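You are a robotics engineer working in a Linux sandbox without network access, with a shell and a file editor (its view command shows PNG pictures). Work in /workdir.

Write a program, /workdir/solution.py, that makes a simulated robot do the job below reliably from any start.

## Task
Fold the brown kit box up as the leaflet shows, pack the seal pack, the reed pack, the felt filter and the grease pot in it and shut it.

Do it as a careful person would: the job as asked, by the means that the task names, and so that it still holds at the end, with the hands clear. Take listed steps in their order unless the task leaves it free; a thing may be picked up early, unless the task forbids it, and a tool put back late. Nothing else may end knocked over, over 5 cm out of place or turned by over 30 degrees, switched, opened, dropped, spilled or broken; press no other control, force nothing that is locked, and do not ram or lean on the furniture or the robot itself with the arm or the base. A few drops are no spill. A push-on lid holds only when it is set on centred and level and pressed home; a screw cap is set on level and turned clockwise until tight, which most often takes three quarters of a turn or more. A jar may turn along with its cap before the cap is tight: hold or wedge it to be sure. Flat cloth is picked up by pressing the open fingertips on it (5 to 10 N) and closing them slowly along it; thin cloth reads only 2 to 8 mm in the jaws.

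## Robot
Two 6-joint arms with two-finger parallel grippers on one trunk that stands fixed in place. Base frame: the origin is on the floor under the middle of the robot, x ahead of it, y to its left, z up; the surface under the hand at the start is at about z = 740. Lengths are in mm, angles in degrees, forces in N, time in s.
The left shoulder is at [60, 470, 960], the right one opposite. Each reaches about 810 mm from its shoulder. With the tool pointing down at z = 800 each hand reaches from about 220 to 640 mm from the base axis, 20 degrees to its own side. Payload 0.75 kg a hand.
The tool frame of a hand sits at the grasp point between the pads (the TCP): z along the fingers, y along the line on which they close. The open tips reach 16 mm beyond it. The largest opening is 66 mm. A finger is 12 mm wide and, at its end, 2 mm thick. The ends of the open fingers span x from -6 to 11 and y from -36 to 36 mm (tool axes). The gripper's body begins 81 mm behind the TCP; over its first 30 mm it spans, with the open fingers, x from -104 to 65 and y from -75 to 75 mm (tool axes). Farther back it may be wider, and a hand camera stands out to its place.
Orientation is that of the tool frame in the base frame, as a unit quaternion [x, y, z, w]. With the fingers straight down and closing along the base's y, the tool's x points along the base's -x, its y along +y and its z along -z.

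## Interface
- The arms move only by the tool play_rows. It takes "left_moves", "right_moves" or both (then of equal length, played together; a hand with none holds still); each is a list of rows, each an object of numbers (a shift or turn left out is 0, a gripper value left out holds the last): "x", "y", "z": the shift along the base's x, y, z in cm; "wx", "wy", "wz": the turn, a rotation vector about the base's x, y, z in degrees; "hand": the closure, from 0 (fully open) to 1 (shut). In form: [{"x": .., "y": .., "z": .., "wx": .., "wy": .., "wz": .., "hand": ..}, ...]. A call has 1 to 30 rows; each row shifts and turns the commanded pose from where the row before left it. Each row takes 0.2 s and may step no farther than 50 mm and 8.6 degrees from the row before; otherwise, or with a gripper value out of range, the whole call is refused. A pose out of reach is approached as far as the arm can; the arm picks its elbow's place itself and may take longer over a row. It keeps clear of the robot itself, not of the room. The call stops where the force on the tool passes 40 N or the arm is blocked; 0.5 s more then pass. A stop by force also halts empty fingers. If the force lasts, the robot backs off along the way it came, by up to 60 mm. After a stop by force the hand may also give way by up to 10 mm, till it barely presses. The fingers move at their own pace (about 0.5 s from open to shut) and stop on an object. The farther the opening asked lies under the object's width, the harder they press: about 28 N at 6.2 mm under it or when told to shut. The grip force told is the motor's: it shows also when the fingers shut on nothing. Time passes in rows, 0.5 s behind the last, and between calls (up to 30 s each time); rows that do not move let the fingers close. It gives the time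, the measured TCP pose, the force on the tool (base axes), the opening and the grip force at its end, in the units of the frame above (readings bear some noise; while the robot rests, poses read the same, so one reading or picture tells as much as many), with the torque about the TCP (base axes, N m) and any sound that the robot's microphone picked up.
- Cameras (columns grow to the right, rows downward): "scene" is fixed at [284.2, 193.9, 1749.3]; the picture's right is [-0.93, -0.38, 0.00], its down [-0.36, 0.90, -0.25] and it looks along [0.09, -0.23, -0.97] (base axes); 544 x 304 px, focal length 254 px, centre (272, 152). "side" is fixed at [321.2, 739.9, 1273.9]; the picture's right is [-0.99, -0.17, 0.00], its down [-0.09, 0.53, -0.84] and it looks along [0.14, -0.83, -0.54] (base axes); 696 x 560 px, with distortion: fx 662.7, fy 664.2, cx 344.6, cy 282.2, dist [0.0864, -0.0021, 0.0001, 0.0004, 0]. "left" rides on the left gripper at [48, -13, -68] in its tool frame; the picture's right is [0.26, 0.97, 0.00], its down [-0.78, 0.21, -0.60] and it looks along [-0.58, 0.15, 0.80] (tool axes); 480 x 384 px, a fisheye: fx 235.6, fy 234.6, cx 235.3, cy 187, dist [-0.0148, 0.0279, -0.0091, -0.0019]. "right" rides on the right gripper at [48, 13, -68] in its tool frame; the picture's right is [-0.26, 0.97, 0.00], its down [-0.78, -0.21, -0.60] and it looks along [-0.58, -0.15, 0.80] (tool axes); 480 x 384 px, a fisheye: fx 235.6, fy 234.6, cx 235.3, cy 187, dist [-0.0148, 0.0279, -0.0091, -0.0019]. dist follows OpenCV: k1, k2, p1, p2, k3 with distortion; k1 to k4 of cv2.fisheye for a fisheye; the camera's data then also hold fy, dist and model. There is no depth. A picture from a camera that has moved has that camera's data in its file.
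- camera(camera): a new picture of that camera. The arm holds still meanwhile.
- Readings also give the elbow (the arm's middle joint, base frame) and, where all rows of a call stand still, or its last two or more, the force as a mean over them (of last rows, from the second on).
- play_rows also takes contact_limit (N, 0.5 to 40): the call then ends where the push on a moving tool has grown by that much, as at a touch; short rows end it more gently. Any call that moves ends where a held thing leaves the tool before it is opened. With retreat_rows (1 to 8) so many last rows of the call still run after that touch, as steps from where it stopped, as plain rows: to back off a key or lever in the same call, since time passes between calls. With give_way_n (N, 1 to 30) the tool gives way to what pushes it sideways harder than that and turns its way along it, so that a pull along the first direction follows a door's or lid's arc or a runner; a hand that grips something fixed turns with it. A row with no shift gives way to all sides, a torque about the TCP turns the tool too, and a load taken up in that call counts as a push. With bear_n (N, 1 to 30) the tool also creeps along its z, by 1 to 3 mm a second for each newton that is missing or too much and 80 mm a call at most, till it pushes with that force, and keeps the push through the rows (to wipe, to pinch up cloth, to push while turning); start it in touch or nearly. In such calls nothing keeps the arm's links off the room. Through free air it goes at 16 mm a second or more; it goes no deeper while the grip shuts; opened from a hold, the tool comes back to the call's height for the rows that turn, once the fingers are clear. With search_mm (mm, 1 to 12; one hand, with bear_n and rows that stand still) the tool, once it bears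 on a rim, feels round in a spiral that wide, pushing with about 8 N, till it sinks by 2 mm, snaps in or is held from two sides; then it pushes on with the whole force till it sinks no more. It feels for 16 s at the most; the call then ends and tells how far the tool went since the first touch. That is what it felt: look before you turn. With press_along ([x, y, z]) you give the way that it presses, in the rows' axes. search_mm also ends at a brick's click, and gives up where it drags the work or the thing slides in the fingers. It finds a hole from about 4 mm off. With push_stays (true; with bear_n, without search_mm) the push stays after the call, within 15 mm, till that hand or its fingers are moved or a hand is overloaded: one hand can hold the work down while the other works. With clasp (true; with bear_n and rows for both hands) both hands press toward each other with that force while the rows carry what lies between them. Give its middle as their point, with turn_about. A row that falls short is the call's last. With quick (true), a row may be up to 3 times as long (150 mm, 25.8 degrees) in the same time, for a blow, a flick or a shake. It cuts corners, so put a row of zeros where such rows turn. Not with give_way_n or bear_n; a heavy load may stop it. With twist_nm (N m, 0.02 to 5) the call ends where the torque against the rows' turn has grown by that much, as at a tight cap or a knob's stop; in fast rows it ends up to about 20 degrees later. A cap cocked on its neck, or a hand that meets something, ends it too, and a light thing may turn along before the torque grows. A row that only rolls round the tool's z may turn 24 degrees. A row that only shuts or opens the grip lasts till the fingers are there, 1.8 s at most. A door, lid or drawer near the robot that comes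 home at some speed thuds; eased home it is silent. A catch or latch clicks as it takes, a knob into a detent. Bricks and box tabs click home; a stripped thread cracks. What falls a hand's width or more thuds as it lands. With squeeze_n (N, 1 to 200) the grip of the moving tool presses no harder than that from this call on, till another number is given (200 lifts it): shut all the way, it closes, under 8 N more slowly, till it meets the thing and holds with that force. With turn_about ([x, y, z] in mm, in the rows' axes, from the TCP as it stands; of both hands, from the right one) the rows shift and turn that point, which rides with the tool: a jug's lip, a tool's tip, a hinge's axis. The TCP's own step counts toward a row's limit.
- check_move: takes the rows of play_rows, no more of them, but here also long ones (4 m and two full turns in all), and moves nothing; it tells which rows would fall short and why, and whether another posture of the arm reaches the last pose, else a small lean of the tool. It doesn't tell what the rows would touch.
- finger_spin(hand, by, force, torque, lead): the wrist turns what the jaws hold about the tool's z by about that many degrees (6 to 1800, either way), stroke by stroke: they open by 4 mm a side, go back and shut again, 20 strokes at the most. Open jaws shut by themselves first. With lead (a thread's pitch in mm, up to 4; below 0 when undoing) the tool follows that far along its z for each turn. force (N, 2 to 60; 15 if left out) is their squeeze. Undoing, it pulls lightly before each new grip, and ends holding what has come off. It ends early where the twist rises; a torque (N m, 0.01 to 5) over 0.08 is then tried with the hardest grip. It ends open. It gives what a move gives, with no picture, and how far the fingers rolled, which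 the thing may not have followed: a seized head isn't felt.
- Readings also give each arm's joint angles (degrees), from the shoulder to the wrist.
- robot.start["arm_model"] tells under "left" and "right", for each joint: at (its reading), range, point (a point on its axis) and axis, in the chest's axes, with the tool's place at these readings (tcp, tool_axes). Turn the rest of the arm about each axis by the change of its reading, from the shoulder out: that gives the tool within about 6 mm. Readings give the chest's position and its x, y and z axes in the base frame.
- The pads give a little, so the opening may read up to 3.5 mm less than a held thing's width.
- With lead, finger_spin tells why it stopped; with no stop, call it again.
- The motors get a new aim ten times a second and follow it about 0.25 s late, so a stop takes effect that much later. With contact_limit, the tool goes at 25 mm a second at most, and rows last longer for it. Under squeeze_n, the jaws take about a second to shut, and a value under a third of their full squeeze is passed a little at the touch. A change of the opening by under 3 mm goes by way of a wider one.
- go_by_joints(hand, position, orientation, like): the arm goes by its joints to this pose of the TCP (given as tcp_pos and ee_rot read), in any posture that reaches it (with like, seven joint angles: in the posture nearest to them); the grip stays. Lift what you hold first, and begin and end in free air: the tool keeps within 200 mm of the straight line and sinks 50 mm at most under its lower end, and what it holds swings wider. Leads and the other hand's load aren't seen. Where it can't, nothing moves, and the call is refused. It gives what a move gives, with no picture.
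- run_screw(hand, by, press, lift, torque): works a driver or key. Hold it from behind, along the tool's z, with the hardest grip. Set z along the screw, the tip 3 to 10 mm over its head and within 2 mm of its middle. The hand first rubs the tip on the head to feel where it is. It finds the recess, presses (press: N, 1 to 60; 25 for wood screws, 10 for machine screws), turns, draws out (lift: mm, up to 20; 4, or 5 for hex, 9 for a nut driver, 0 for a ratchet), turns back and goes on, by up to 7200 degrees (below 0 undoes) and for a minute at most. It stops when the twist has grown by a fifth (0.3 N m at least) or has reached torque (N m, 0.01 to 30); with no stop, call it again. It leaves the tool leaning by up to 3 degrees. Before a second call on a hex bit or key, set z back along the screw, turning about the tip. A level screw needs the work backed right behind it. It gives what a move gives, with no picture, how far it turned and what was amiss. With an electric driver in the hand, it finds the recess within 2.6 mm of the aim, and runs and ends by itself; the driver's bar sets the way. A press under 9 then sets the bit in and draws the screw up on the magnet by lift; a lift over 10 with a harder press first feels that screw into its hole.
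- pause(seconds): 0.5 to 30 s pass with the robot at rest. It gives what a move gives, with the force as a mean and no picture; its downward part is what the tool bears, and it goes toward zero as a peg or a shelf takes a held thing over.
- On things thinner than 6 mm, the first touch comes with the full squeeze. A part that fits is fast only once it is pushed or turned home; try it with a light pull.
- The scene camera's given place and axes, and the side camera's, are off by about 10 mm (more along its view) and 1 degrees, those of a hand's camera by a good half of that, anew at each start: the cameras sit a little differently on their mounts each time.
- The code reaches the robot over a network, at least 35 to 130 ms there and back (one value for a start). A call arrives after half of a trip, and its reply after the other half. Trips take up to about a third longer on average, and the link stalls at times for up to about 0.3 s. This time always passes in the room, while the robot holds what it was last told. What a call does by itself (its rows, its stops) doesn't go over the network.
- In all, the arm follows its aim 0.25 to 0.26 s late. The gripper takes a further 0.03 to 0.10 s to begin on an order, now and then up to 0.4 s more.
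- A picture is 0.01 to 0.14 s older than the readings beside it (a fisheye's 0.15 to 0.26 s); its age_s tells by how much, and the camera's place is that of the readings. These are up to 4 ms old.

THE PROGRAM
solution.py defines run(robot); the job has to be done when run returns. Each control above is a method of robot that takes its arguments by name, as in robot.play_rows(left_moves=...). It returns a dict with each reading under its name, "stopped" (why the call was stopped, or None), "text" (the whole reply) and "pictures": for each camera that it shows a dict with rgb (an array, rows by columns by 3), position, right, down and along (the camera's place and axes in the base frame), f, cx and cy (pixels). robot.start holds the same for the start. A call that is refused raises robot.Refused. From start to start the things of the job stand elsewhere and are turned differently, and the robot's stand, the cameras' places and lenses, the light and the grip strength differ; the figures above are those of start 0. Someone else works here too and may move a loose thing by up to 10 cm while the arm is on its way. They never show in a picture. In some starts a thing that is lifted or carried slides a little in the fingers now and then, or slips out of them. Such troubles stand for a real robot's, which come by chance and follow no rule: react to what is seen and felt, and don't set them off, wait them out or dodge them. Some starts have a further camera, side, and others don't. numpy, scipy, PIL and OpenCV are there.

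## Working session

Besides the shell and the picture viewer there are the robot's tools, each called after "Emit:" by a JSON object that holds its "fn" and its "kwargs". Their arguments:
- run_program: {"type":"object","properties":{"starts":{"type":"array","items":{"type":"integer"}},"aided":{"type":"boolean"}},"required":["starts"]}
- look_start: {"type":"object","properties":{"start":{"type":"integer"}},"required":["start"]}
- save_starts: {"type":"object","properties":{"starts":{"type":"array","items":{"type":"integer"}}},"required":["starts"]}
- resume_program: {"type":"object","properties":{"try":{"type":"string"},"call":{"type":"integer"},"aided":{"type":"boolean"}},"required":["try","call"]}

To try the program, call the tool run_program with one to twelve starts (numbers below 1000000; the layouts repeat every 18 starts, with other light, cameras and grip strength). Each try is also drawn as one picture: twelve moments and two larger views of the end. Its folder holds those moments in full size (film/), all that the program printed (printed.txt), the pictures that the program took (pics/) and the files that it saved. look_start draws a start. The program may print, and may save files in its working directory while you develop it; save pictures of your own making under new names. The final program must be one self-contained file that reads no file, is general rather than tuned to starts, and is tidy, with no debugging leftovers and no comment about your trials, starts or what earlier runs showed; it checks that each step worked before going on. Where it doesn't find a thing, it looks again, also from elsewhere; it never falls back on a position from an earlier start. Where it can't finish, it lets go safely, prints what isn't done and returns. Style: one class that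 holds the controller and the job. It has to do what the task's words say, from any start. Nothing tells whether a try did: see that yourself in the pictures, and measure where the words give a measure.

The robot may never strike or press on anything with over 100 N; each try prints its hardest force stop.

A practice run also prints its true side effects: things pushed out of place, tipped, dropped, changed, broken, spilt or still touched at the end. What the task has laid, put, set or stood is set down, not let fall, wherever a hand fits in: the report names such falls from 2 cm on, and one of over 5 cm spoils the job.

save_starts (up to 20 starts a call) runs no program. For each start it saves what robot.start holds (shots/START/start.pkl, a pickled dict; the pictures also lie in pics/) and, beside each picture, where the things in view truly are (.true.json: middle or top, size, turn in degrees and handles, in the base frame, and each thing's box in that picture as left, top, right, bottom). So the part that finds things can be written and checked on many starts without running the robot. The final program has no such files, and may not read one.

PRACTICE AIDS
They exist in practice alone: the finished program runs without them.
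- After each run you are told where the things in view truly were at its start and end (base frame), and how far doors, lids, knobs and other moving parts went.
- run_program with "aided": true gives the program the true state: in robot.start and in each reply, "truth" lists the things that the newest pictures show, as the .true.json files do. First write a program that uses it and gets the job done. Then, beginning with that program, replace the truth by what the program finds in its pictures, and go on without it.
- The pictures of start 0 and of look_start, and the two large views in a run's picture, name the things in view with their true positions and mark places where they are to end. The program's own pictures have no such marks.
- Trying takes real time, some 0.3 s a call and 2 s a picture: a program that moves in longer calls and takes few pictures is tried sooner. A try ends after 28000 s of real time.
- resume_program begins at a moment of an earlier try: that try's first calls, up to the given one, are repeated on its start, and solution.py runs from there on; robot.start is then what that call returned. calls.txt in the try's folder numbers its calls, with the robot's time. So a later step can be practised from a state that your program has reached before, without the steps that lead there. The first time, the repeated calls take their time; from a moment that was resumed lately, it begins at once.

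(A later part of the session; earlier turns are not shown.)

Emit:
{"fn": "run_program", "kwargs": {"starts": [300,301,302,303,304,305,306,307,308,309,310,311], "aided": false}}

```text
start 300: the program ran to its end; ended at 1380 s after 569 calls; force stops 0; side effects: none; picture: runs/099_start300/film.png
truly, at the start (base frame, mm): brown kit box middle [409.0, -28.0, 741.0], turned -171.0 degrees; seal pack middle [495.0, 354.0, 750.0], turned -125.0 degrees; brown kit box inside top [409.0, -30.0, 743.0], turned -171.0 degrees; reed pack middle [653.0, 356.0, 749.0], turned -38.0 degrees; felt filter middle [459.0, -431.0, 750.0], turned 19.0 degrees; grease pot middle [387.0, -447.0, 750.0], turned -8.0 degrees; brown kit box wall top middle [388.0, 108.0, 741.0], turned to -0.0 degrees (shut 90.0, open 0.0); brown kit box inner wall middle [383.0, 137.0, 741.0], turned to -0.0 degrees (shut 90.0, open 0.0); brown kit box front wall middle [392.0, 79.0, 741.0], turned to -0.0 degrees (shut 90.0, open 0.0); brown kit box right back ear middle [309.0, -153.0, 741.0], turned to 0.0 degrees (shut 90.0, open 0.0); brown kit box right front ear middle [276.0, 59.0, 741.0], turned to -0.0 degrees (shut 90.0, open 0.0); brown kit box right lid wing middle [337.0, -257.0, 741.0], turned to 0.0 degrees (shut 90.0, open 0.0); brown kit box back wall middle [426.0, -135.0, 741.0], turned to -0.0 degrees (shut 90.0, open 0.0); brown kit box right side middle [292.0, -47.0, 741.0], turned to 0.0 degrees (shut 90.0, open 0.0); brown kit box lid middle [442.0, -237.0, 741.0], turned to 0.0 degrees (shut 90.0, open 0.0); brown kit box left front ear middle [509.0, 96.0, 741.0], turned to -0.0 degrees (shut 90.0, open 0.0)
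truly, at the end (base frame, mm): brown kit box middle [432.0, 70.0, 741.0], turned -179.0 degrees; seal pack middle [461.0, 97.0, 753.0], turned 92.0 degrees; brown kit box inside top [432.0, 69.0, 743.0], turned -179.0 degrees; reed pack middle [393.0, 97.0, 752.0], turned -88.0 degrees; felt filter middle [392.0, 30.0, 753.0], turned -70.0 degrees; grease pot middle [454.0, 31.0, 753.0], turned -98.0 degrees; brown kit box wall top middle [431.0, 149.0, 794.0], turned to 93.4 degrees (shut 90.0, open 0.0); brown kit box right front ear middle [369.0, 148.0, 768.0], turned to 89.6 degrees (shut 90.0, open 0.0); brown kit box front wall middle [431.0, 152.0, 768.0], turned to 89.5 degrees (shut 90.0, open 0.0); brown kit box inner wall middle [431.0, 145.0, 768.0], turned to 85.8 degrees (shut 90.0, open 0.0); brown kit box lid flap middle [431.0, 140.0, 772.0], turned to 87.3 degrees (shut 90.0, open 0.0); brown kit box left front ear middle [493.0, 149.0, 768.0], turned to 89.6 degrees (shut 90.0, open 0.0)
truly, parts that move: brown kit box wall top turns from 90 (shut) to 0 (open) degrees: -0 at the start, -0 to 96.8 on the way, 93.4 at the end; brown kit box inner wall turns from 90 (shut) to 0 (open) degrees: -0 at the start, -0 to 109 on the way, 85.8 at the end; brown kit box front wall turns from 90 (shut) to 0 (open) degrees: -0 at the start, -0.1 to 90.8 on the way, 89.5 at the end; brown kit box right back ear turns from 90 (shut) to 0 (open) degrees: 0 at the start, -52.2 to 146.6 on the way, 89.5 at the end; brown kit box right front ear turns from 90 (shut) to 0 (open) degrees: -0 at the start, -52.3 to 142.2 on the way, 89.6 at the end; brown kit box right lid wing turns from 90 (shut) to 0 (open) degrees: 0 at the start, 0 to 161.9 on the way, 93.5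 at the end; brown kit box back wall turns from 90 (shut) to 0 (open) degrees: -0 at the start, -0.4 to 90.5 on the way, 87.6 at the end; brown kit box right side turns from 90 (shut) to 0 (open) degrees: 0 at the start, 0 to 152.9 on the way, 90.1 at the end
The box is folded, packed and shut.

start 301: the program ran to its end; ended at 1419 s after 617 calls; force stops 0; side effects: none; picture: runs/099_start301/film.png
truly, at the start (base frame, mm): brown kit box middle [422.0, -21.0, 741.0], turned 10.0 degrees; seal pack middle [563.0, 314.0, 750.0], turned 174.0 degrees; brown kit box inside top [422.0, -19.0, 743.0], turned 10.0 degrees; reed pack middle [351.0, 366.0, 749.0], turned 168.0 degrees; felt filter middle [306.0, -240.0, 750.0], turned -142.0 degrees; grease pot middle [504.0, -272.0, 750.0], turned -160.0 degrees; brown kit box lid middle [385.0, 187.0, 741.0], turned to 0.0 degrees (shut 90.0, open 0.0); brown kit box lid flap middle [368.0, 284.0, 741.0], turned to 0.0 degrees (shut 90.0, open 0.0); brown kit box left lid wing middle [279.0, 172.0, 741.0], turned to 0.0 degrees (shut 90.0, open 0.0); brown kit box left front ear middle [325.0, -147.0, 741.0], turned to -0.0 degrees (shut 90.0, open 0.0); brown kit box right lid wing middle [490.0, 209.0, 741.0], turned to 0.0 degrees (shut 90.0, open 0.0); brown kit box back wall middle [403.0, 86.0, 741.0], turned to -0.0 degrees (shut 90.0, open 0.0); brown kit box left side middle [306.0, -41.0, 741.0], turned to 0.0 degrees (shut 90.0, open 0.0); brown kit box front wall middle [441.0, -127.0, 741.0], turned to -0.0 degrees (shut 90.0, open 0.0); brown kit box left back ear middle [287.0, 65.0, 741.0], turned to 0.0 degrees (shut 90.0, open 0.0); brown kit box wall top middle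 [446.0, -157.0, 741.0], turned to -0.0 degrees (shut 90.0, open 0.0)
truly, at the end (base frame, mm): brown kit box middle [429.0, -74.0, 741.0], turned -1.0 degrees; seal pack middle [401.0, -98.0, 753.0], turned -91.0 degrees; brown kit box inside top [429.0, -72.0, 743.0], turned -1.0 degrees; reed pack middle [468.0, -101.0, 752.0], turned -91.0 degrees; felt filter middle [471.0, -35.0, 753.0], turned -52.0 degrees; grease pot middle [409.0, -34.0, 753.0], turned -71.0 degrees; brown kit box wall top middle [427.0, -153.0, 794.0], turned to 94.1 degrees (shut 90.0, open 0.0); brown kit box left front ear middle [365.0, -151.0, 768.0], turned to 89.6 degrees (shut 90.0, open 0.0); brown kit box front wall middle [427.0, -156.0, 768.0], turned to 89.5 degrees (shut 90.0, open 0.0); brown kit box inner wall middle [427.0, -149.0, 768.0], turned to 85.1 degrees (shut 90.0, open 0.0); brown kit box lid flap middle [427.0, -144.0, 773.0], turned to 87.6 degrees (shut 90.0, open 0.0); brown kit box right front ear middle [489.0, -154.0, 768.0], turned to 89.6 degrees (shut 90.0, open 0.0)
truly, parts that move: brown kit box lid turns from 90 (shut) to 0 (open) degrees: 0 at the start, -0.8 to 92 on the way, 92 at the end; brown kit box lid flap turns from 90 (shut) to 0 (open) degrees: 0 at the start, 0 to 129.4 on the way, 87.6 at the end; brown kit box left lid wing turns from 90 (shut) to 0 (open) degrees: 0 at the start, 0 to 161.3 on the way, 93.9 at the end; brown kit box left front ear turns from 90 (shut) to 0 (open) degrees: -0 at the start, -49.9 to 142.8 on the way, 89.6 at the end; brown kit box right lid wing turns from 90 (shut) to 0 (open) degrees: 0 at the start, 0 to 162.2 on the way, 96.8 at the end; brown kit box back wall turns from 90 (shut) to 0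 (open) degrees: -0 at the start, -0.4 to 90.5 on the way, 87.6 at the end; brown kit box left side turns from 90 (shut) to 0 (open) degrees: 0 at the start, 0 to 152.2 on the way, 90.9 at the end; brown kit box front wall turns from 90 (shut) to 0 (open) degrees: -0 at the start, -0.1 to 90.8 on the way, 89.5 at the end
The box is folded, packed and shut.

start 302: the program ran to its end; ended at 1366 s after 584 calls; force stops 0; side effects: none; picture: runs/099_start302/film.png
truly, at the start (base frame, mm): brown kit box middle [461.0, -44.0, 741.0], turned 0.0 degrees; seal pack middle [652.0, 192.0, 750.0], turned 137.0 degrees; brown kit box inside top [461.0, -42.0, 743.0], turned 0.0 degrees; reed pack middle [373.0, 323.0, 749.0], turned -170.0 degrees; felt filter middle [489.0, -421.0, 750.0], turned -141.0 degrees; grease pot middle [291.0, -277.0, 750.0], turned -31.0 degrees; brown kit box inner wall middle [462.0, -211.0, 741.0], turned to -0.0 degrees (shut 90.0, open 0.0); brown kit box wall top middle [461.0, -182.0, 741.0], turned to -0.0 degrees (shut 90.0, open 0.0); brown kit box front wall middle [461.0, -152.0, 741.0], turned to -0.0 degrees (shut 90.0, open 0.0); brown kit box left front ear middle [343.0, -152.0, 741.0], turned to -0.0 degrees (shut 90.0, open 0.0); brown kit box right front ear middle [579.0, -151.0, 741.0], turned to -0.0 degrees (shut 90.0, open 0.0); brown kit box left side middle [343.0, -44.0, 741.0], turned to 0.0 degrees (shut 90.0, open 0.0); brown kit box left back ear middle [343.0, 63.0, 741.0], turned to 0.0 degrees (shut 90.0, open 0.0); brown kit box left lid wing middle [353.0, 171.0, 741.0], turned to 0.0 degrees (shut 90.0, open 0.0); brown kit box back wall middle [461.0, 64.0, 741.0],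 turned to -0.0 degrees (shut 90.0, open 0.0); brown kit box lid middle [461.0, 167.0, 741.0], turned to 0.0 degrees (shut 90.0, open 0.0)
truly, at the end (base frame, mm): brown kit box middle [429.0, -66.0, 741.0], turned -1.0 degrees; seal pack middle [400.0, -90.0, 753.0], turned -92.0 degrees; brown kit box inside top [429.0, -64.0, 743.0], turned -1.0 degrees; reed pack middle [467.0, -92.0, 752.0], turned -90.0 degrees; felt filter middle [470.0, -26.0, 753.0], turned -38.0 degrees; grease pot middle [410.0, -26.0, 753.0], turned 58.0 degrees; brown kit box wall top middle [427.0, -144.0, 794.0], turned to 93.9 degrees (shut 90.0, open 0.0); brown kit box left front ear middle [365.0, -143.0, 767.0], turned to 89.6 degrees (shut 90.0, open 0.0); brown kit box front wall middle [427.0, -148.0, 768.0], turned to 89.5 degrees (shut 90.0, open 0.0); brown kit box inner wall middle [427.0, -141.0, 768.0], turned to 85.3 degrees (shut 90.0, open 0.0); brown kit box lid flap middle [427.0, -136.0, 771.0], turned to 86.9 degrees (shut 90.0, open 0.0); brown kit box right front ear middle [489.0, -146.0, 768.0], turned to 89.6 degrees (shut 90.0, open 0.0)
truly, parts that move: brown kit box inner wall turns from 90 (shut) to 0 (open) degrees: -0 at the start, -0 to 110.6 on the way, 85.3 at the end; brown kit box wall top turns from 90 (shut) to 0 (open) degrees: -0 at the start, -0 to 97.9 on the way, 93.9 at the end; brown kit box front wall turns from 90 (shut) to 0 (open) degrees: -0 at the start, -0.7 to 90.8 on the way, 89.5 at the end; brown kit box left front ear turns from 90 (shut) to 0 (open) degrees: -0 at the start, -54.9 to 141.9 on the way, 89.6 at the end; brown kit box right front ear turns from 90 (shut) to 0 (open) degrees: -0 at the start, -63.2 to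 145.5 on the way, 89.6 at the end; brown kit box left side turns from 90 (shut) to 0 (open) degrees: 0 at the start, 0 to 153.7 on the way, 91.1 at the end; brown kit box left back ear turns from 90 (shut) to 0 (open) degrees: 0 at the start, -54.8 to 146.2 on the way, 89.5 at the end; brown kit box left lid wing turns from 90 (shut) to 0 (open) degrees: 0 at the start, 0 to 161.5 on the way, 93.6 at the end
The box is folded, packed and shut.

start 303: the program ran to its end; ended at 1455 s after 625 calls; force stops 0; side effects: none; picture: runs/099_start303/film.png
truly, at the start (base frame, mm): brown kit box middle [470.0, 69.0, 741.0], turned -178.0 degrees; seal pack middle [543.0, 387.0, 750.0], turned -98.0 degrees; brown kit box inside top [470.0, 68.0, 743.0], turned -178.0 degrees; reed pack middle [656.0, 502.0, 749.0], turned -177.0 degrees; felt filter middle [705.0, -195.0, 750.0], turned 151.0 degrees; grease pot middle [441.0, -320.0, 750.0], turned -157.0 degrees; brown kit box right front ear middle [348.0, 173.0, 741.0], turned to -0.0 degrees (shut 90.0, open 0.0); brown kit box wall top middle [465.0, 208.0, 741.0], turned to -0.0 degrees (shut 90.0, open 0.0); brown kit box front wall middle [466.0, 178.0, 741.0], turned to -0.0 degrees (shut 90.0, open 0.0); brown kit box inner wall middle [464.0, 237.0, 741.0], turned to -0.0 degrees (shut 90.0, open 0.0); brown kit box right side middle [351.0, 66.0, 741.0], turned to 0.0 degrees (shut 90.0, open 0.0); brown kit box right back ear middle [355.0, -42.0, 741.0], turned to 0.0 degrees (shut 90.0, open 0.0); brown kit box left front ear middle [584.0, 181.0, 741.0], turned to -0.0 degrees (shut 90.0, open 0.0); brown kit box right lid wing middle [369.0, -148.0, 741.0], turned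 to 0.0 degrees (shut 90.0, open 0.0); brown kit box left side middle [588.0, 73.0, 741.0], turned to 0.0 degrees (shut 90.0, open 0.0); brown kit box back wall middle [473.0, -39.0, 741.0], turned to -0.0 degrees (shut 90.0, open 0.0)
truly, at the end (base frame, mm): brown kit box middle [425.0, 62.0, 741.0], turned -180.0 degrees; seal pack middle [451.0, 85.0, 753.0], turned 91.0 degrees; brown kit box inside top [425.0, 60.0, 743.0], turned -180.0 degrees; reed pack middle [383.0, 84.0, 752.0], turned 91.0 degrees; felt filter middle [385.0, 19.0, 753.0], turned 63.0 degrees; grease pot middle [447.0, 22.0, 753.0], turned 120.0 degrees; brown kit box wall top middle [424.0, 140.0, 794.0], turned to 94.2 degrees (shut 90.0, open 0.0); brown kit box right front ear middle [362.0, 140.0, 768.0], turned to 89.6 degrees (shut 90.0, open 0.0); brown kit box front wall middle [424.0, 143.0, 768.0], turned to 89.5 degrees (shut 90.0, open 0.0); brown kit box inner wall middle [424.0, 136.0, 768.0], turned to 85.0 degrees (shut 90.0, open 0.0); brown kit box lid flap middle [424.0, 132.0, 771.0], turned to 86.7 degrees (shut 90.0, open 0.0); brown kit box left front ear middle [486.0, 140.0, 768.0], turned to 89.6 degrees (shut 90.0, open 0.0)
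truly, parts that move: brown kit box right front ear turns from 90 (shut) to 0 (open) degrees: -0 at the start, -53.7 to 143.8 on the way, 89.6 at the end; brown kit box wall top turns from 90 (shut) to 0 (open) degrees: -0 at the start, -0.8 to 96.8 on the way, 94.2 at the end; brown kit box front wall turns from 90 (shut) to 0 (open) degrees: -0 at the start, -1.2 to 90.9 on the way, 89.5 at the end; brown kit box inner wall turns from 90 (shut) to 0 (open) degrees: -0 at the start, -0 to 109.6 on the way, 85 at the end; brown kit box right side turns from 90 (shut) to 0 (open) degrees: 0 at the start, 0 to 153.3 on the way, 90.6 at the end; brown kit box right back ear turns from 90 (shut) to 0 (open) degrees: 0 at the start, -53.6 to 146.6 on the way, 89.5 at the end; brown kit box left front ear turns from 90 (shut) to 0 (open) degrees: -0 at the start, -65.1 to 145.7 on the way, 89.6 at the end; brown kit box right lid wing turns from 90 (shut) to 0 (open) degrees: 0 at the start, 0 to 161.4 on the way, 94 at the end
Trying to make room on the bench: the felt filter does not keep its place
The box is folded, packed and shut.

start 304: the program ran to its end; ended at 1367 s after 593 calls; force stops 0; side effects: none; picture: runs/099_start304/film.png
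truly, at the start (base frame, mm): brown kit box middle [490.0, -49.0, 741.0], turned 9.0 degrees; seal pack middle [655.0, 362.0, 750.0], turned -167.0 degrees; brown kit box inside top [490.0, -47.0, 743.0], turned 9.0 degrees; reed pack middle [536.0, 345.0, 749.0], turned -92.0 degrees; felt filter middle [443.0, -321.0, 750.0], turned 115.0 degrees; grease pot middle [339.0, -278.0, 750.0], turned 98.0 degrees; brown kit box left lid wing middle [349.0, 145.0, 741.0], turned to 0.0 degrees (shut 90.0, open 0.0); brown kit box lid middle [455.0, 160.0, 741.0], turned to 0.0 degrees (shut 90.0, open 0.0); brown kit box lid flap middle [439.0, 257.0, 741.0], turned to 0.0 degrees (shut 90.0, open 0.0); brown kit box left side middle [373.0, -68.0, 741.0], turned to 0.0 degrees (shut 90.0, open 0.0); brown kit box left front ear middle [391.0, -174.0, 741.0], turned to -0.0 degrees (shut 90.0, open 0.0); brown kit box left back ear middle [356.0, 38.0, 741.0], turned to 0.0 degrees (shut 90.0, open 0.0); brown kit box back wall middle [472.0, 58.0, 741.0], turned to -0.0 degrees (shut 90.0, open 0.0); brown kit box right lid wing middle [561.0, 181.0, 741.0], turned to 0.0 degrees (shut 90.0, open 0.0); brown kit box front wall middle [508.0, -155.0, 741.0], turned to -0.0 degrees (shut 90.0, open 0.0); brown kit box wall top middle [513.0, -185.0, 741.0], turned to -0.0 degrees (shut 90.0, open 0.0)
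truly, at the end (base frame, mm): brown kit box middle [429.0, -71.0, 741.0], turned -1.0 degrees; seal pack middle [401.0, -97.0, 753.0], turned -92.0 degrees; brown kit box inside top [429.0, -69.0, 743.0], turned -1.0 degrees; reed pack middle [470.0, -98.0, 752.0], turned -91.0 degrees; felt filter middle [470.0, -33.0, 753.0], turned -156.0 degrees; grease pot middle [409.0, -32.0, 753.0], turned -172.0 degrees; brown kit box wall top middle [427.0, -149.0, 794.0], turned to 93.9 degrees (shut 90.0, open 0.0); brown kit box left front ear middle [366.0, -148.0, 767.0], turned to 89.6 degrees (shut 90.0, open 0.0); brown kit box front wall middle [427.0, -152.0, 768.0], turned to 89.5 degrees (shut 90.0, open 0.0); brown kit box inner wall middle [427.0, -145.0, 768.0], turned to 85.3 degrees (shut 90.0, open 0.0); brown kit box lid flap middle [427.0, -141.0, 772.0], turned to 87.3 degrees (shut 90.0, open 0.0); brown kit box right front ear middle [489.0, -151.0, 768.0], turned to 89.6 degrees (shut 90.0, open 0.0)
truly, parts that move: brown kit box left lid wing turns from 90 (shut) to 0 (open) degrees: 0 at the start, 0 to 161.4 on the way, 94 at the end; brown kit box lid turns from 90 (shut) to 0 (open) degrees: 0 at the start, -0.8 to 92.4 on the way, 92.4 at the end; brown kit box lid flap turns from 90 (shut) to 0 (open) degrees: 0 at the start, 0 to 129.3 on the way, 87.3 at the end; brown kit box left side turns from 90 (shut) to 0 (open) degrees: 0 at the start, 0 to 155.7 on the way, 91.3 at the end; brown kit box left front ear turns from 90 (shut) to 0 (open) degrees: -0 at the start, -61.6 to 143.5 on the way, 89.6 at the end; brown kit box left back ear turns from 90 (shut) to 0 (open) degrees: 0 at the start, -61.5 to 148.5 on the way, 89.5 at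 the end; brown kit box back wall turns from 90 (shut) to 0 (open) degrees: -0 at the start, -0.4 to 90.5 on the way, 87.6 at the end; brown kit box right lid wing turns from 90 (shut) to 0 (open) degrees: 0 at the start, 0 to 162.7 on the way, 97 at the end
The box is folded, packed and shut.

start 305: the program ran to its end; ended at 1376 s after 586 calls; force stops 0; side effects: none; picture: runs/099_start305/film.png
truly, at the start (base frame, mm): brown kit box middle [489.0, 47.0, 741.0], turned -12.0 degrees; seal pack middle [544.0, 427.0, 750.0], turned -100.0 degrees; brown kit box inside top [490.0, 49.0, 743.0], turned -12.0 degrees; reed pack middle [349.0, 318.0, 749.0], turned -174.0 degrees; felt filter middle [566.0, -299.0, 750.0], turned -101.0 degrees; grease pot middle [319.0, -215.0, 750.0], turned -9.0 degrees; brown kit box left front ear middle [351.0, -33.0, 741.0], turned to -0.0 degrees (shut 90.0, open 0.0); brown kit box left lid wing middle [429.0, 279.0, 741.0], turned to 0.0 degrees (shut 90.0, open 0.0); brown kit box inner wall middle [454.0, -117.0, 741.0], turned to -0.0 degrees (shut 90.0, open 0.0); brown kit box wall top middle [460.0, -88.0, 741.0], turned to -0.0 degrees (shut 90.0, open 0.0); brown kit box front wall middle [467.0, -59.0, 741.0], turned to -0.0 degrees (shut 90.0, open 0.0); brown kit box left back ear middle [396.0, 177.0, 741.0], turned to 0.0 degrees (shut 90.0, open 0.0); brown kit box lid middle [533.0, 254.0, 741.0], turned to 0.0 degrees (shut 90.0, open 0.0); brown kit box left side middle [374.0, 72.0, 741.0], turned to 0.0 degrees (shut 90.0, open 0.0); brown kit box lid flap middle [554.0, 350.0, 741.0], turned to 0.0 degrees (shut 90.0, open 0.0); brown kit box back wall middle [512.0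, 153.0, 741.0], turned to -0.0 degrees (shut 90.0, open 0.0)
truly, at the end (base frame, mm): brown kit box middle [432.0, -67.0, 741.0], turned 0.0 degrees; seal pack middle [401.0, -92.0, 753.0], turned -91.0 degrees; brown kit box inside top [432.0, -65.0, 743.0], turned 0.0 degrees; reed pack middle [468.0, -92.0, 752.0], turned -90.0 degrees; felt filter middle [473.0, -25.0, 753.0], turned -12.0 degrees; grease pot middle [412.0, -27.0, 753.0], turned 81.0 degrees; brown kit box wall top middle [431.0, -145.0, 794.0], turned to 93.9 degrees (shut 90.0, open 0.0); brown kit box left front ear middle [369.0, -145.0, 768.0], turned to 89.6 degrees (shut 90.0, open 0.0); brown kit box front wall middle [431.0, -148.0, 768.0], turned to 89.5 degrees (shut 90.0, open 0.0); brown kit box inner wall middle [431.0, -141.0, 768.0], turned to 85.3 degrees (shut 90.0, open 0.0); brown kit box lid flap middle [431.0, -137.0, 771.0], turned to 86.9 degrees (shut 90.0, open 0.0); brown kit box right front ear middle [494.0, -145.0, 768.0], turned to 89.6 degrees (shut 90.0, open 0.0)
truly, parts that move: brown kit box left front ear turns from 90 (shut) to 0 (open) degrees: -0 at the start, -46.1 to 141.4 on the way, 89.6 at the end; brown kit box left lid wing turns from 90 (shut) to 0 (open) degrees: 0 at the start, 0 to 159.7 on the way, 93.8 at the end; brown kit box inner wall turns from 90 (shut) to 0 (open) degrees: -0 at the start, -0 to 109.7 on the way, 85.3 at the end; brown kit box wall top turns from 90 (shut) to 0 (open) degrees: -0 at the start, -0 to 97.6 on the way, 93.9 at the end; brown kit box front wall turns from 90 (shut) to 0 (open) degrees: -0 at the start, -0.9 to 90.9 on the way, 89.5 at the end; brown kit box left back ear turns from 90 (shut) to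 0 (open) degrees: 0 at the start, -46.1 to 145 on the way, 89.5 at the end; brown kit box lid turns from 90 (shut) to 0 (open) degrees: 0 at the start, -0.8 to 92.8 on the way, 92.8 at the end; brown kit box left side turns from 90 (shut) to 0 (open) degrees: 0 at the start, 0 to 151.2 on the way, 90.3 at the end
The box is folded, packed and shut.

start 306: the program ran to its end; ended at 1386 s after 590 calls; force stops 0; side effects: none; picture: runs/099_start306/film.png
truly, at the start (base frame, mm): brown kit box middle [449.0, 33.0, 741.0], turned 168.0 degrees; seal pack middle [344.0, 286.0, 750.0], turned -65.0 degrees; brown kit box inside top [448.0, 31.0, 743.0], turned 168.0 degrees; reed pack middle [499.0, 286.0, 749.0], turned -170.0 degrees; felt filter middle [575.0, -433.0, 750.0], turned 25.0 degrees; grease pot middle [417.0, -387.0, 750.0], turned -102.0 degrees; brown kit box right lid wing middle [300.0, -156.0, 741.0], turned to 0.0 degrees (shut 90.0, open 0.0); brown kit box right back ear middle [311.0, -49.0, 741.0], turned to 0.0 degrees (shut 90.0, open 0.0); brown kit box lid middle [406.0, -174.0, 741.0], turned to 0.0 degrees (shut 90.0, open 0.0); brown kit box back wall middle [427.0, -74.0, 741.0], turned to -0.0 degrees (shut 90.0, open 0.0); brown kit box lid flap middle [386.0, -271.0, 741.0], turned to 0.0 degrees (shut 90.0, open 0.0); brown kit box right side middle [333.0, 56.0, 741.0], turned to 0.0 degrees (shut 90.0, open 0.0); brown kit box left lid wing middle [511.0, -199.0, 741.0], turned to 0.0 degrees (shut 90.0, open 0.0); brown kit box left back ear middle [543.0, -97.0, 741.0], turned to 0.0 degrees (shut 90.0, open 0.0); brown kit box right front ear middle [355.0, 162.0, 741.0], turned to -0.0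 degrees (shut 90.0, open 0.0); brown kit box left side middle [564.0, 9.0, 741.0], turned to 0.0 degrees (shut 90.0, open 0.0)
truly, at the end (base frame, mm): brown kit box middle [431.0, 68.0, 741.0], turned -179.0 degrees; seal pack middle [458.0, 94.0, 753.0], turned -89.0 degrees; brown kit box inside top [431.0, 66.0, 743.0], turned -179.0 degrees; reed pack middle [389.0, 91.0, 752.0], turned 90.0 degrees; felt filter middle [394.0, 27.0, 753.0], turned -64.0 degrees; grease pot middle [454.0, 31.0, 753.0], turned 170.0 degrees; brown kit box wall top middle [430.0, 146.0, 794.0], turned to 94.2 degrees (shut 90.0, open 0.0); brown kit box right front ear middle [369.0, 146.0, 767.0], turned to 89.6 degrees (shut 90.0, open 0.0); brown kit box front wall middle [430.0, 150.0, 768.0], turned to 89.5 degrees (shut 90.0, open 0.0); brown kit box inner wall middle [430.0, 143.0, 768.0], turned to 85.0 degrees (shut 90.0, open 0.0); brown kit box lid flap middle [430.0, 138.0, 772.0], turned to 87.4 degrees (shut 90.0, open 0.0); brown kit box left front ear middle [492.0, 147.0, 768.0], turned to 89.6 degrees (shut 90.0, open 0.0); brown kit box right side middle [340.0, 67.0, 768.0], turned to 91.2 degrees (shut 90.0, open 0.0)
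truly, parts that move: brown kit box right lid wing turns from 90 (shut) to 0 (open) degrees: 0 at the start, 0 to 163.1 on the way, 93.5 at the end; brown kit box right back ear turns from 90 (shut) to 0 (open) degrees: 0 at the start, -54.4 to 146.4 on the way, 89.5 at the end; brown kit box lid turns from 90 (shut) to 0 (open) degrees: 0 at the start, -0.9 to 92.3 on the way, 92.3 at the end; brown kit box back wall turns from 90 (shut) to 0 (open) degrees: -0 at the start, -0.1 to 90.5 on the way, 87.7 at the end; brown kit box lid flap turns from 90 (shut) to 0 (open) degrees: 0 at the start, 0 to 126.6 on the way, 87.4 at the end; brown kit box right side turns from 90 (shut) to 0 (open) degrees: 0 at the start, 0 to 153.5 on the way, 91.2 at the end; brown kit box left lid wing turns from 90 (shut) to 0 (open) degrees: 0 at the start, 0 to 168 on the way, 100.4 at the end; brown kit box left back ear turns from 90 (shut) to 0 (open) degrees: 0 at the start, -72.2 to 143.5 on the way, 89.5 at the end
The box is folded, packed and shut.

start 307: the program ran to its end; ended at 1408 s after 597 calls; force stops 0; side effects: none; picture: runs/099_start307/film.png
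truly, at the start (base frame, mm): brown kit box middle [398.0, -40.0, 741.0], turned -22.0 degrees; seal pack middle [467.0, 407.0, 750.0], turned -3.0 degrees; brown kit box inside top [398.0, -38.0, 743.0], turned -22.0 degrees; reed pack middle [597.0, 326.0, 749.0], turned 60.0 degrees; felt filter middle [548.0, -276.0, 750.0], turned -87.0 degrees; grease pot middle [426.0, -414.0, 750.0], turned 105.0 degrees; brown kit box left back ear middle [329.0, 104.0, 741.0], turned to 0.0 degrees (shut 90.0, open 0.0); brown kit box left lid wing middle [379.0, 200.0, 741.0], turned to 0.0 degrees (shut 90.0, open 0.0); brown kit box back wall middle [439.0, 60.0, 741.0], turned to -0.0 degrees (shut 90.0, open 0.0); brown kit box left side middle [288.0, 5.0, 741.0], turned to 0.0 degrees (shut 90.0, open 0.0); brown kit box lid middle [478.0, 156.0, 741.0], turned to 0.0 degrees (shut 90.0, open 0.0); brown kit box wall top middle [345.0, -168.0, 741.0], turned to -0.0 degrees (shut 90.0, open 0.0); brown kit box front wall middle [357.0, -140.0, 741.0], turned to -0.0 degrees (shut 90.0, open 0.0); brown kit box inner wall middle [334.0, -195.0, 741.0], turned to -0.0 degrees (shut 90.0, open 0.0); brown kit box left front ear middle [248.0, -95.0, 741.0], turned to -0.0 degrees (shut 90.0, open 0.0); brown kit box lid flap middle [515.0, 247.0, 741.0], turned to 0.0 degrees (shut 90.0, open 0.0)
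truly, at the end (base frame, mm): brown kit box middle [430.0, -67.0, 741.0], turned -1.0 degrees; seal pack middle [400.0, -94.0, 753.0], turned 88.0 degrees; brown kit box inside top [430.0, -65.0, 743.0], turned -1.0 degrees; reed pack middle [466.0, -97.0, 752.0], turned 88.0 degrees; felt filter middle [474.0, -29.0, 753.0], turned 2.0 degrees; grease pot middle [409.0, -30.0, 753.0], turned -165.0 degrees; brown kit box wall top middle [428.0, -145.0, 794.0], turned to 93.3 degrees (shut 90.0, open 0.0); brown kit box left front ear middle [367.0, -144.0, 767.0], turned to 89.6 degrees (shut 90.0, open 0.0); brown kit box front wall middle [428.0, -148.0, 768.0], turned to 89.5 degrees (shut 90.0, open 0.0); brown kit box inner wall middle [428.0, -141.0, 768.0], turned to 85.9 degrees (shut 90.0, open 0.0); brown kit box lid flap middle [429.0, -137.0, 772.0], turned to 87.1 degrees (shut 90.0, open 0.0); brown kit box right front ear middle [491.0, -146.0, 768.0], turned to 89.6 degrees (shut 90.0, open 0.0)
truly, parts that move: brown kit box left back ear turns from 90 (shut) to 0 (open) degrees: 0 at the start, -52.9 to 147 on the way, 89.5 at the end; brown kit box left lid wing turns from 90 (shut) to 0 (open) degrees: 0 at the start, 0 to 162.1 on the way, 93.7 at the end; brown kit box back wall turns from 90 (shut) to 0 (open) degrees: -0 at the start, -0.1 to 90.5 on the way, 87.6 at the end; brown kit box left side turns from 90 (shut) to 0 (open) degrees: 0 at the start, 0 to 153.1 on the way, 91.2 at the end; brown kit box lid turns from 90 (shut) to 0 (open) degrees: 0 at the start, -0.8 to 92.6 on the way, 92.6 at the end; brown kit box wall top turns from 90 (shut) to 0 (open) degrees: -0 at the start, -0 to 97.6 on the way, 93.3 at the end; brown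 kit box front wall turns from 90 (shut) to 0 (open) degrees: -0 at the start, -0.1 to 91.1 on the way, 89.5 at the end; brown kit box inner wall turns from 90 (shut) to 0 (open) degrees: -0 at the start, -0 to 110.3 on the way, 85.9 at the end
The box is folded, packed and shut.

start 308: the program ran to its end; ended at 1414 s after 600 calls; force stops 0; side effects: none; picture: runs/099_start308/film.png
truly, at the start (base frame, mm): brown kit box middle [423.0, 137.0, 741.0], turned 15.0 degrees; seal pack middle [637.0, 420.0, 750.0], turned 41.0 degrees; brown kit box inside top [423.0, 138.0, 743.0], turned 15.0 degrees; reed pack middle [538.0, 430.0, 749.0], turned -24.0 degrees; felt filter middle [304.0, -209.0, 750.0], turned -97.0 degrees; grease pot middle [460.0, -230.0, 750.0], turned 149.0 degrees; brown kit box back wall middle [395.0, 241.0, 741.0], turned to -0.0 degrees (shut 90.0, open 0.0); brown kit box lid middle [368.0, 341.0, 741.0], turned to 0.0 degrees (shut 90.0, open 0.0); brown kit box right back ear middle [509.0, 272.0, 741.0], turned to 0.0 degrees (shut 90.0, open 0.0); brown kit box right lid wing middle [470.0, 372.0, 741.0], turned to 0.0 degrees (shut 90.0, open 0.0); brown kit box left back ear middle [281.0, 209.0, 741.0], turned to 0.0 degrees (shut 90.0, open 0.0); brown kit box left lid wing middle [263.0, 315.0, 741.0], turned to 0.0 degrees (shut 90.0, open 0.0); brown kit box left front ear middle [338.0, 2.0, 741.0], turned to -0.0 degrees (shut 90.0, open 0.0); brown kit box right side middle [537.0, 168.0, 741.0], turned to 0.0 degrees (shut 90.0, open 0.0); brown kit box lid flap middle [342.0, 435.0, 741.0], turned to 0.0 degrees (shut 90.0, open 0.0); brown kit box left side middle [309.0, 106.0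, 741.0], turned to 0.0 degrees (shut 90.0, open 0.0)
truly, at the end (base frame, mm): brown kit box middle [435.0, -66.0, 741.0], turned 0.0 degrees; seal pack middle [406.0, -92.0, 753.0], turned 90.0 degrees; brown kit box inside top [435.0, -64.0, 743.0], turned 0.0 degrees; reed pack middle [474.0, -92.0, 752.0], turned 91.0 degrees; felt filter middle [475.0, -25.0, 753.0], turned -9.0 degrees; grease pot middle [415.0, -27.0, 753.0], turned -122.0 degrees; brown kit box wall top middle [435.0, -145.0, 794.0], turned to 94.2 degrees (shut 90.0, open 0.0); brown kit box left front ear middle [373.0, -144.0, 767.0], turned to 89.6 degrees (shut 90.0, open 0.0); brown kit box front wall middle [435.0, -148.0, 768.0], turned to 89.5 degrees (shut 90.0, open 0.0); brown kit box inner wall middle [435.0, -141.0, 768.0], turned to 85.0 degrees (shut 90.0, open 0.0); brown kit box lid flap middle [435.0, -136.0, 772.0], turned to 87.1 degrees (shut 90.0, open 0.0); brown kit box right front ear middle [497.0, -145.0, 768.0], turned to 89.6 degrees (shut 90.0, open 0.0)
truly, parts that move: brown kit box back wall turns from 90 (shut) to 0 (open) degrees: -0 at the start, -0.1 to 90.5 on the way, 87.7 at the end; brown kit box lid turns from 90 (shut) to 0 (open) degrees: 0 at the start, -1.1 to 92.6 on the way, 92.6 at the end; brown kit box right back ear turns from 90 (shut) to 0 (open) degrees: 0 at the start, -64 to 142.4 on the way, 89.5 at the end; brown kit box right lid wing turns from 90 (shut) to 0 (open) degrees: 0 at the start, 0 to 164.5 on the way, 98.3 at the end; brown kit box left back ear turns from 90 (shut) to 0 (open) degrees: 0 at the start, -53.4 to 146.4 on the way, 89.5 at the end; brown kit box left lid wing turns from 90 (shut) to 0 (open)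 degrees: 0 at the start, 0 to 160.6 on the way, 93.4 at the end; brown kit box left front ear turns from 90 (shut) to 0 (open) degrees: -0 at the start, -53.4 to 143.8 on the way, 89.6 at the end; brown kit box right side turns from 90 (shut) to 0 (open) degrees: 0 at the start, 0 to 158.3 on the way, 90 at the end
The box is folded, packed and shut.

start 309: the program ran to its end; ended at 1404 s after 577 calls; force stops 0; side effects: none; picture: runs/099_start309/film.png
truly, at the start (base frame, mm): brown kit box middle [424.0, -60.0, 741.0], turned 18.0 degrees; seal pack middle [586.0, 332.0, 750.0], turned 160.0 degrees; brown kit box inside top [424.0, -58.0, 743.0], turned 18.0 degrees; reed pack middle [347.0, 329.0, 749.0], turned 14.0 degrees; felt filter middle [335.0, -308.0, 750.0], turned 102.0 degrees; grease pot middle [501.0, -331.0, 750.0], turned -69.0 degrees; brown kit box left front ear middle [345.0, -199.0, 741.0], turned to -0.0 degrees (shut 90.0, open 0.0); brown kit box front wall middle [457.0, -163.0, 741.0], turned to -0.0 degrees (shut 90.0, open 0.0); brown kit box wall top middle [467.0, -191.0, 741.0], turned to -0.0 degrees (shut 90.0, open 0.0); brown kit box inner wall middle [476.0, -219.0, 741.0], turned to -0.0 degrees (shut 90.0, open 0.0); brown kit box left side middle [312.0, -96.0, 741.0], turned to 0.0 degrees (shut 90.0, open 0.0); brown kit box lid middle [359.0, 141.0, 741.0], turned to -0.0 degrees (shut 90.0, open 0.0); brown kit box back wall middle [391.0, 43.0, 741.0], turned to -0.0 degrees (shut 90.0, open 0.0); brown kit box left lid wing middle [256.0, 111.0, 741.0], turned to 0.0 degrees (shut 90.0, open 0.0); brown kit box left back ear middle [279.0, 6.0, 741.0], turned to 0.0 degrees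 (shut 90.0, open 0.0); brown kit box lid flap middle [329.0, 235.0, 741.0], turned to 0.0 degrees (shut 90.0, open 0.0)
truly, at the end (base frame, mm): brown kit box middle [430.0, -72.0, 741.0], turned -1.0 degrees; seal pack middle [399.0, -96.0, 753.0], turned -91.0 degrees; brown kit box inside top [430.0, -70.0, 743.0], turned -1.0 degrees; reed pack middle [467.0, -98.0, 752.0], turned 89.0 degrees; felt filter middle [469.0, -32.0, 753.0], turned -169.0 degrees; grease pot middle [410.0, -34.0, 753.0], turned 19.0 degrees; brown kit box wall top middle [428.0, -150.0, 794.0], turned to 94.0 degrees (shut 90.0, open 0.0); brown kit box left front ear middle [366.0, -148.0, 768.0], turned to 89.6 degrees (shut 90.0, open 0.0); brown kit box front wall middle [428.0, -153.0, 768.0], turned to 89.5 degrees (shut 90.0, open 0.0); brown kit box inner wall middle [428.0, -146.0, 768.0], turned to 85.3 degrees (shut 90.0, open 0.0); brown kit box lid flap middle [428.0, -142.0, 772.0], turned to 87.3 degrees (shut 90.0, open 0.0); brown kit box right front ear middle [490.0, -152.0, 768.0], turned to 89.6 degrees (shut 90.0, open 0.0)
truly, parts that move: brown kit box left front ear turns from 90 (shut) to 0 (open) degrees: -0 at the start, -58.7 to 143.8 on the way, 89.6 at the end; brown kit box front wall turns from 90 (shut) to 0 (open) degrees: -0 at the start, -0.7 to 90.6 on the way, 89.5 at the end; brown kit box wall top turns from 90 (shut) to 0 (open) degrees: -0 at the start, -0 to 98 on the way, 94 at the end; brown kit box inner wall turns from 90 (shut) to 0 (open) degrees: -0 at the start, -0 to 109.6 on the way, 85.3 at the end; brown kit box left side turns from 90 (shut) to 0 (open) degrees: 0 at the start, 0 to 154.8 on the way, 90.1 at the end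; brown kit box lid turns from 90 (shut) to 0 (open) degrees: -0 at the start, -1 to 92.4 on the way, 92.4 at the end; brown kit box back wall turns from 90 (shut) to 0 (open) degrees: -0 at the start, -0.2 to 90.5 on the way, 87.6 at the end; brown kit box left lid wing turns from 90 (shut) to 0 (open) degrees: 0 at the start, 0 to 160.4 on the way, 93.4 at the end
The box is folded, packed and shut.

start 310: the program ran to its end; ended at 1386 s after 582 calls; force stops 0; side effects: none; picture: runs/099_start310/film.png
truly, at the start (base frame, mm): brown kit box middle [447.0, -84.0, 741.0], turned -6.0 degrees; seal pack middle [585.0, 364.0, 750.0], turned 155.0 degrees; brown kit box inside top [447.0, -82.0, 743.0], turned -6.0 degrees; reed pack middle [652.0, 276.0, 749.0], turned 4.0 degrees; felt filter middle [620.0, -360.0, 750.0], turned 171.0 degrees; grease pot middle [415.0, -458.0, 750.0], turned 122.0 degrees; brown kit box left front ear middle [318.0, -178.0, 741.0], turned to -0.0 degrees (shut 90.0, open 0.0); brown kit box left side middle [329.0, -71.0, 741.0], turned to 0.0 degrees (shut 90.0, open 0.0); brown kit box front wall middle [435.0, -191.0, 741.0], turned to -0.0 degrees (shut 90.0, open 0.0); brown kit box wall top middle [431.0, -221.0, 741.0], turned to -0.0 degrees (shut 90.0, open 0.0); brown kit box inner wall middle [428.0, -250.0, 741.0], turned to -0.0 degrees (shut 90.0, open 0.0); brown kit box left back ear middle [341.0, 36.0, 741.0], turned to 0.0 degrees (shut 90.0, open 0.0); brown kit box left lid wing middle [364.0, 141.0, 741.0], turned to 0.0 degrees (shut 90.0, open 0.0); brown kit box back wall middle [459.0, 24.0, 741.0], turned to -0.0 degrees (shut 90.0, open 0.0); brown kit box right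 front ear middle [552.0, -204.0, 741.0], turned to -0.0 degrees (shut 90.0, open 0.0); brown kit box right side middle [564.0, -97.0, 741.0], turned to 0.0 degrees (shut 90.0, open 0.0)
truly, at the end (base frame, mm): brown kit box middle [436.0, -67.0, 741.0], turned 0.0 degrees; seal pack middle [408.0, -93.0, 753.0], turned -89.0 degrees; brown kit box inside top [436.0, -65.0, 743.0], turned 0.0 degrees; reed pack middle [475.0, -93.0, 752.0], turned 90.0 degrees; felt filter middle [476.0, -26.0, 753.0], turned -99.0 degrees; grease pot middle [414.0, -29.0, 753.0], turned -146.0 degrees; brown kit box wall top middle [436.0, -146.0, 794.0], turned to 94.2 degrees (shut 90.0, open 0.0); brown kit box left front ear middle [374.0, -146.0, 768.0], turned to 89.6 degrees (shut 90.0, open 0.0); brown kit box front wall middle [436.0, -149.0, 768.0], turned to 89.5 degrees (shut 90.0, open 0.0); brown kit box inner wall middle [436.0, -142.0, 768.0], turned to 85.1 degrees (shut 90.0, open 0.0); brown kit box lid flap middle [436.0, -137.0, 769.0], turned to 86.4 degrees (shut 90.0, open 0.0); brown kit box right front ear middle [498.0, -145.0, 768.0], turned to 89.6 degrees (shut 90.0, open 0.0)
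truly, parts that move: brown kit box left front ear turns from 90 (shut) to 0 (open) degrees: -0 at the start, -43.2 to 141.7 on the way, 89.6 at the end; brown kit box left side turns from 90 (shut) to 0 (open) degrees: 0 at the start, 0 to 150.4 on the way, 90.7 at the end; brown kit box front wall turns from 90 (shut) to 0 (open) degrees: -0 at the start, -0 to 91.5 on the way, 89.5 at the end; brown kit box wall top turns from 90 (shut) to 0 (open) degrees: -0 at the start, -0 to 96.4 on the way, 94.2 at the end; brown kit box inner wall turns from 90 (shut) to 0 (open) degrees: -0 at the start, -0 to 109.2 on the way, 85.1 at the end; brown kit box left back ear turns from 90 (shut) to 0 (open) degrees: 0 at the start, -43.1 to 145.8 on the way, 89.5 at the end; brown kit box left lid wing turns from 90 (shut) to 0 (open) degrees: 0 at the start, 0 to 159.4 on the way, 93.7 at the end; brown kit box back wall turns from 90 (shut) to 0 (open) degrees: -0 at the start, -0.8 to 90.5 on the way, 87.7 at the end
The box is folded, packed and shut.

start 311: the program ran to its end; ended at 1395 s after 602 calls; force stops 0; side effects: none; picture: runs/099_start311/film.png
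truly, at the start (base frame, mm): brown kit box middle [411.0, -28.0, 741.0], turned -20.0 degrees; seal pack middle [407.0, 456.0, 750.0], turned -9.0 degrees; brown kit box inside top [412.0, -26.0, 743.0], turned -20.0 degrees; reed pack middle [360.0, 333.0, 749.0], turned 130.0 degrees; felt filter middle [503.0, -375.0, 750.0], turned -106.0 degrees; grease pot middle [436.0, -300.0, 750.0], turned 111.0 degrees; brown kit box front wall middle [373.0, -129.0, 741.0], turned to -0.0 degrees (shut 90.0, open 0.0); brown kit box wall top middle [363.0, -157.0, 741.0], turned to -0.0 degrees (shut 90.0, open 0.0); brown kit box inner wall middle [353.0, -185.0, 741.0], turned to -0.0 degrees (shut 90.0, open 0.0); brown kit box right front ear middle [484.0, -170.0, 741.0], turned to -0.0 degrees (shut 90.0, open 0.0); brown kit box left front ear middle [263.0, -87.0, 741.0], turned to -0.0 degrees (shut 90.0, open 0.0); brown kit box right side middle [522.0, -69.0, 741.0], turned to 0.0 degrees (shut 90.0, open 0.0); brown kit box left side middle [300.0, 14.0, 741.0], turned to 0.0 degrees (shut 90.0, open 0.0); brown kit box left back ear middle [338.0, 114.0, 741.0], turned to 0.0 degrees (shut 90.0, open 0.0); brown kit box left lid wing middle [385.0, 211.0, 741.0], turned to 0.0 degrees (shut 90.0, open 0.0); brown kit box back wall middle [449.0, 74.0, 741.0], turned to -0.0 degrees (shut 90.0, open 0.0)
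truly, at the end (base frame, mm): brown kit box middle [434.0, -68.0, 741.0], turned -1.0 degrees; seal pack middle [404.0, -94.0, 753.0], turned 89.0 degrees; brown kit box inside top [434.0, -66.0, 743.0], turned -1.0 degrees; reed pack middle [473.0, -95.0, 752.0], turned -91.0 degrees; felt filter middle [477.0, -29.0, 753.0], turned -17.0 degrees; grease pot middle [414.0, -28.0, 753.0], turned -165.0 degrees; brown kit box wall top middle [433.0, -147.0, 794.0], turned to 93.4 degrees (shut 90.0, open 0.0); brown kit box left front ear middle [371.0, -145.0, 767.0], turned to 89.6 degrees (shut 90.0, open 0.0); brown kit box front wall middle [433.0, -150.0, 768.0], turned to 89.5 degrees (shut 90.0, open 0.0); brown kit box inner wall middle [433.0, -143.0, 768.0], turned to 85.8 degrees (shut 90.0, open 0.0); brown kit box lid flap middle [433.0, -138.0, 771.0], turned to 87.0 degrees (shut 90.0, open 0.0); brown kit box right front ear middle [495.0, -148.0, 768.0], turned to 89.6 degrees (shut 90.0, open 0.0)
truly, parts that move: brown kit box front wall turns from 90 (shut) to 0 (open) degrees: -0 at the start, -0.1 to 91.2 on the way, 89.5 at the end; brown kit box wall top turns from 90 (shut) to 0 (open) degrees: -0 at the start, -1 to 97.4 on the way, 93.4 at the end; brown kit box inner wall turns from 90 (shut) to 0 (open) degrees: -0 at the start, -0 to 109.2 on the way, 85.8 at the end; brown kit box right front ear turns from 90 (shut) to 0 (open) degrees: -0 at the start, -64 to 142.3 on the way, 89.6 at the end; brown kit box left front ear turns from 90 (shut) to 0 (open) degrees: -0 at the start, -53.9 to 144.2 on the way, 89.6 at the end; brown kit box right side turns from 90 (shut) to 0 (open) degrees: 0 at the start, 0 to 158.2 on the way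, 90.3 at the end; brown kit box left side turns from 90 (shut) to 0 (open) degrees: 0 at the start, 0 to 153.4 on the way, 91.2 at the end; brown kit box left back ear turns from 90 (shut) to 0 (open) degrees: 0 at the start, -53.9 to 148.4 on the way, 89.5 at the end
The box is folded, packed and shut.
```

View /workdir/runs/099_start303/film.png

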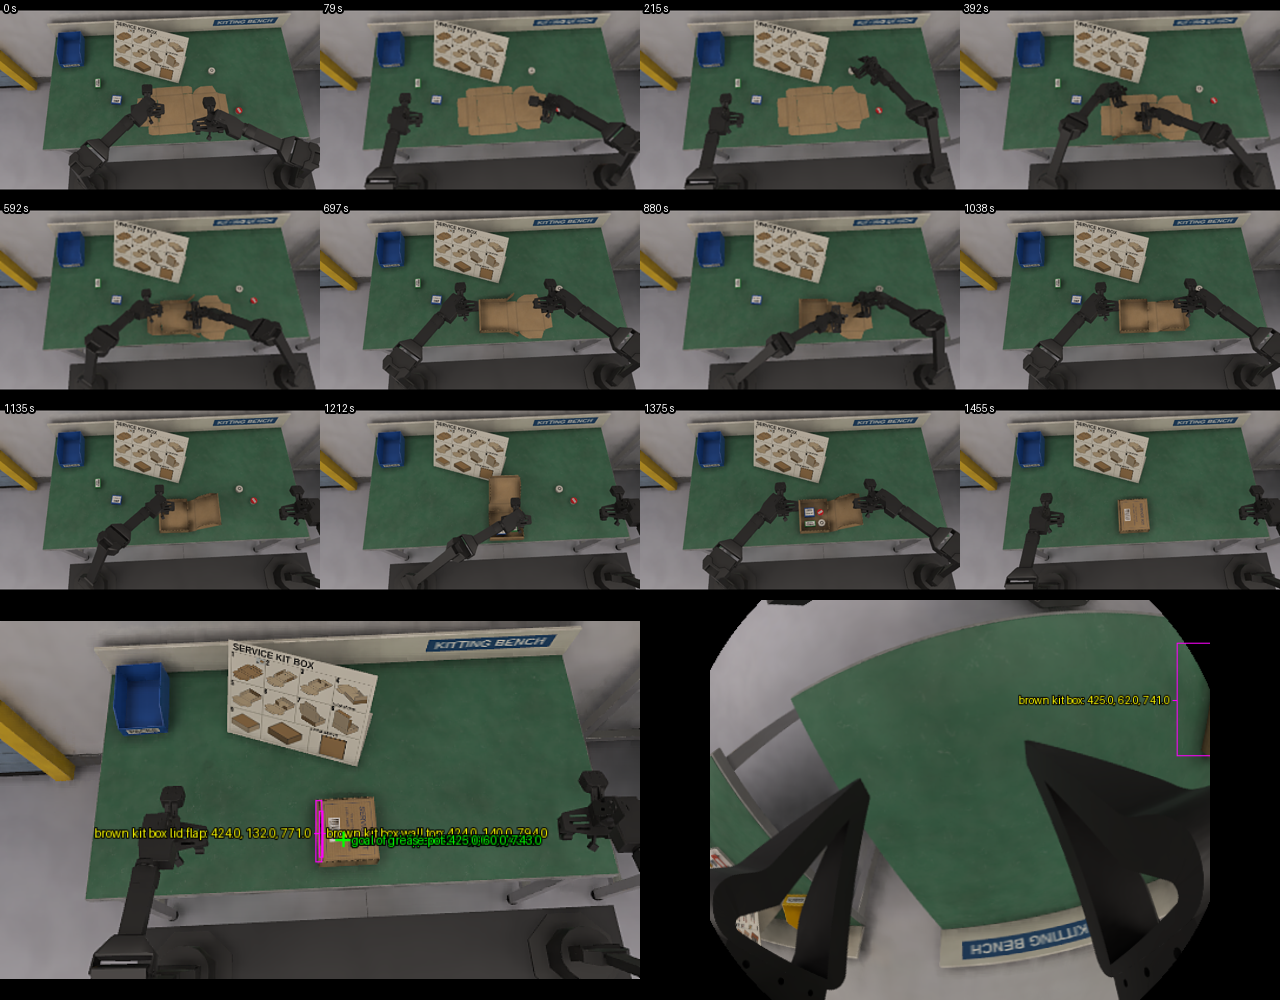

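```bash
cd /workdir && ls runs/099_start303/pics | grep png | sed -n 22,52p | tr '\n' ' ' && python3 - <<'E'
import glob,cv2,numpy as np
fs=sorted(glob.glob('runs/099_start303/pics/*right.png'))[10:26]
ims=[]
for f in fs:
    im=cv2.resize(cv2.imread(f),(300,240)); cv2.putText(im,f.split('/')[-1][:3],(4,20),0,.7,(0,255,255),2); ims.append(im)
cv2.imwrite('tmp/ctx12/f303.png',np.vstack([np.hstack(ims[i:i+4]) for i in range(0,16,4)]))
ims=[]
for d in sorted(glob.glob('runs/099_*')):
    im=cv2.imread(sorted(glob.glob(d+'/film/*'))[-1]); im=cv2.resize(im,(400,int(400*im.shape[0]/im.shape[1]))); im=cv2.copyMakeBorder(im[:240],0,max(0,240-im.shape[0]),0,0,0); cv2.putText(im,d[-3:],(4,20),0,.7,(0,255,255),2); ims.append(im)
cv2.imwrite('tmp/ctx12/ends.png',np.vstack([np.hstack(ims[i:i+3]) for i in range(0,12,3)]))
E
```

```text
071_right.png 075_right.png 078_right.png 082_right.png 087_scene.png 092_right.png 095_right.png 100_right.png 103_right.png 108_right.png 111_right.png 116_right.png 119_right.png 124_right.png 128_scene.png 129_left.png 130_right.png 137_right.png 144_right.png 147_right.png 160_right.png 164_right.png 167_right.png 179_right.png 183_scene.png 203_scene.png 204_left.png 205_right.png 209_scene.png 216_scene.png 217_left.png 
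```

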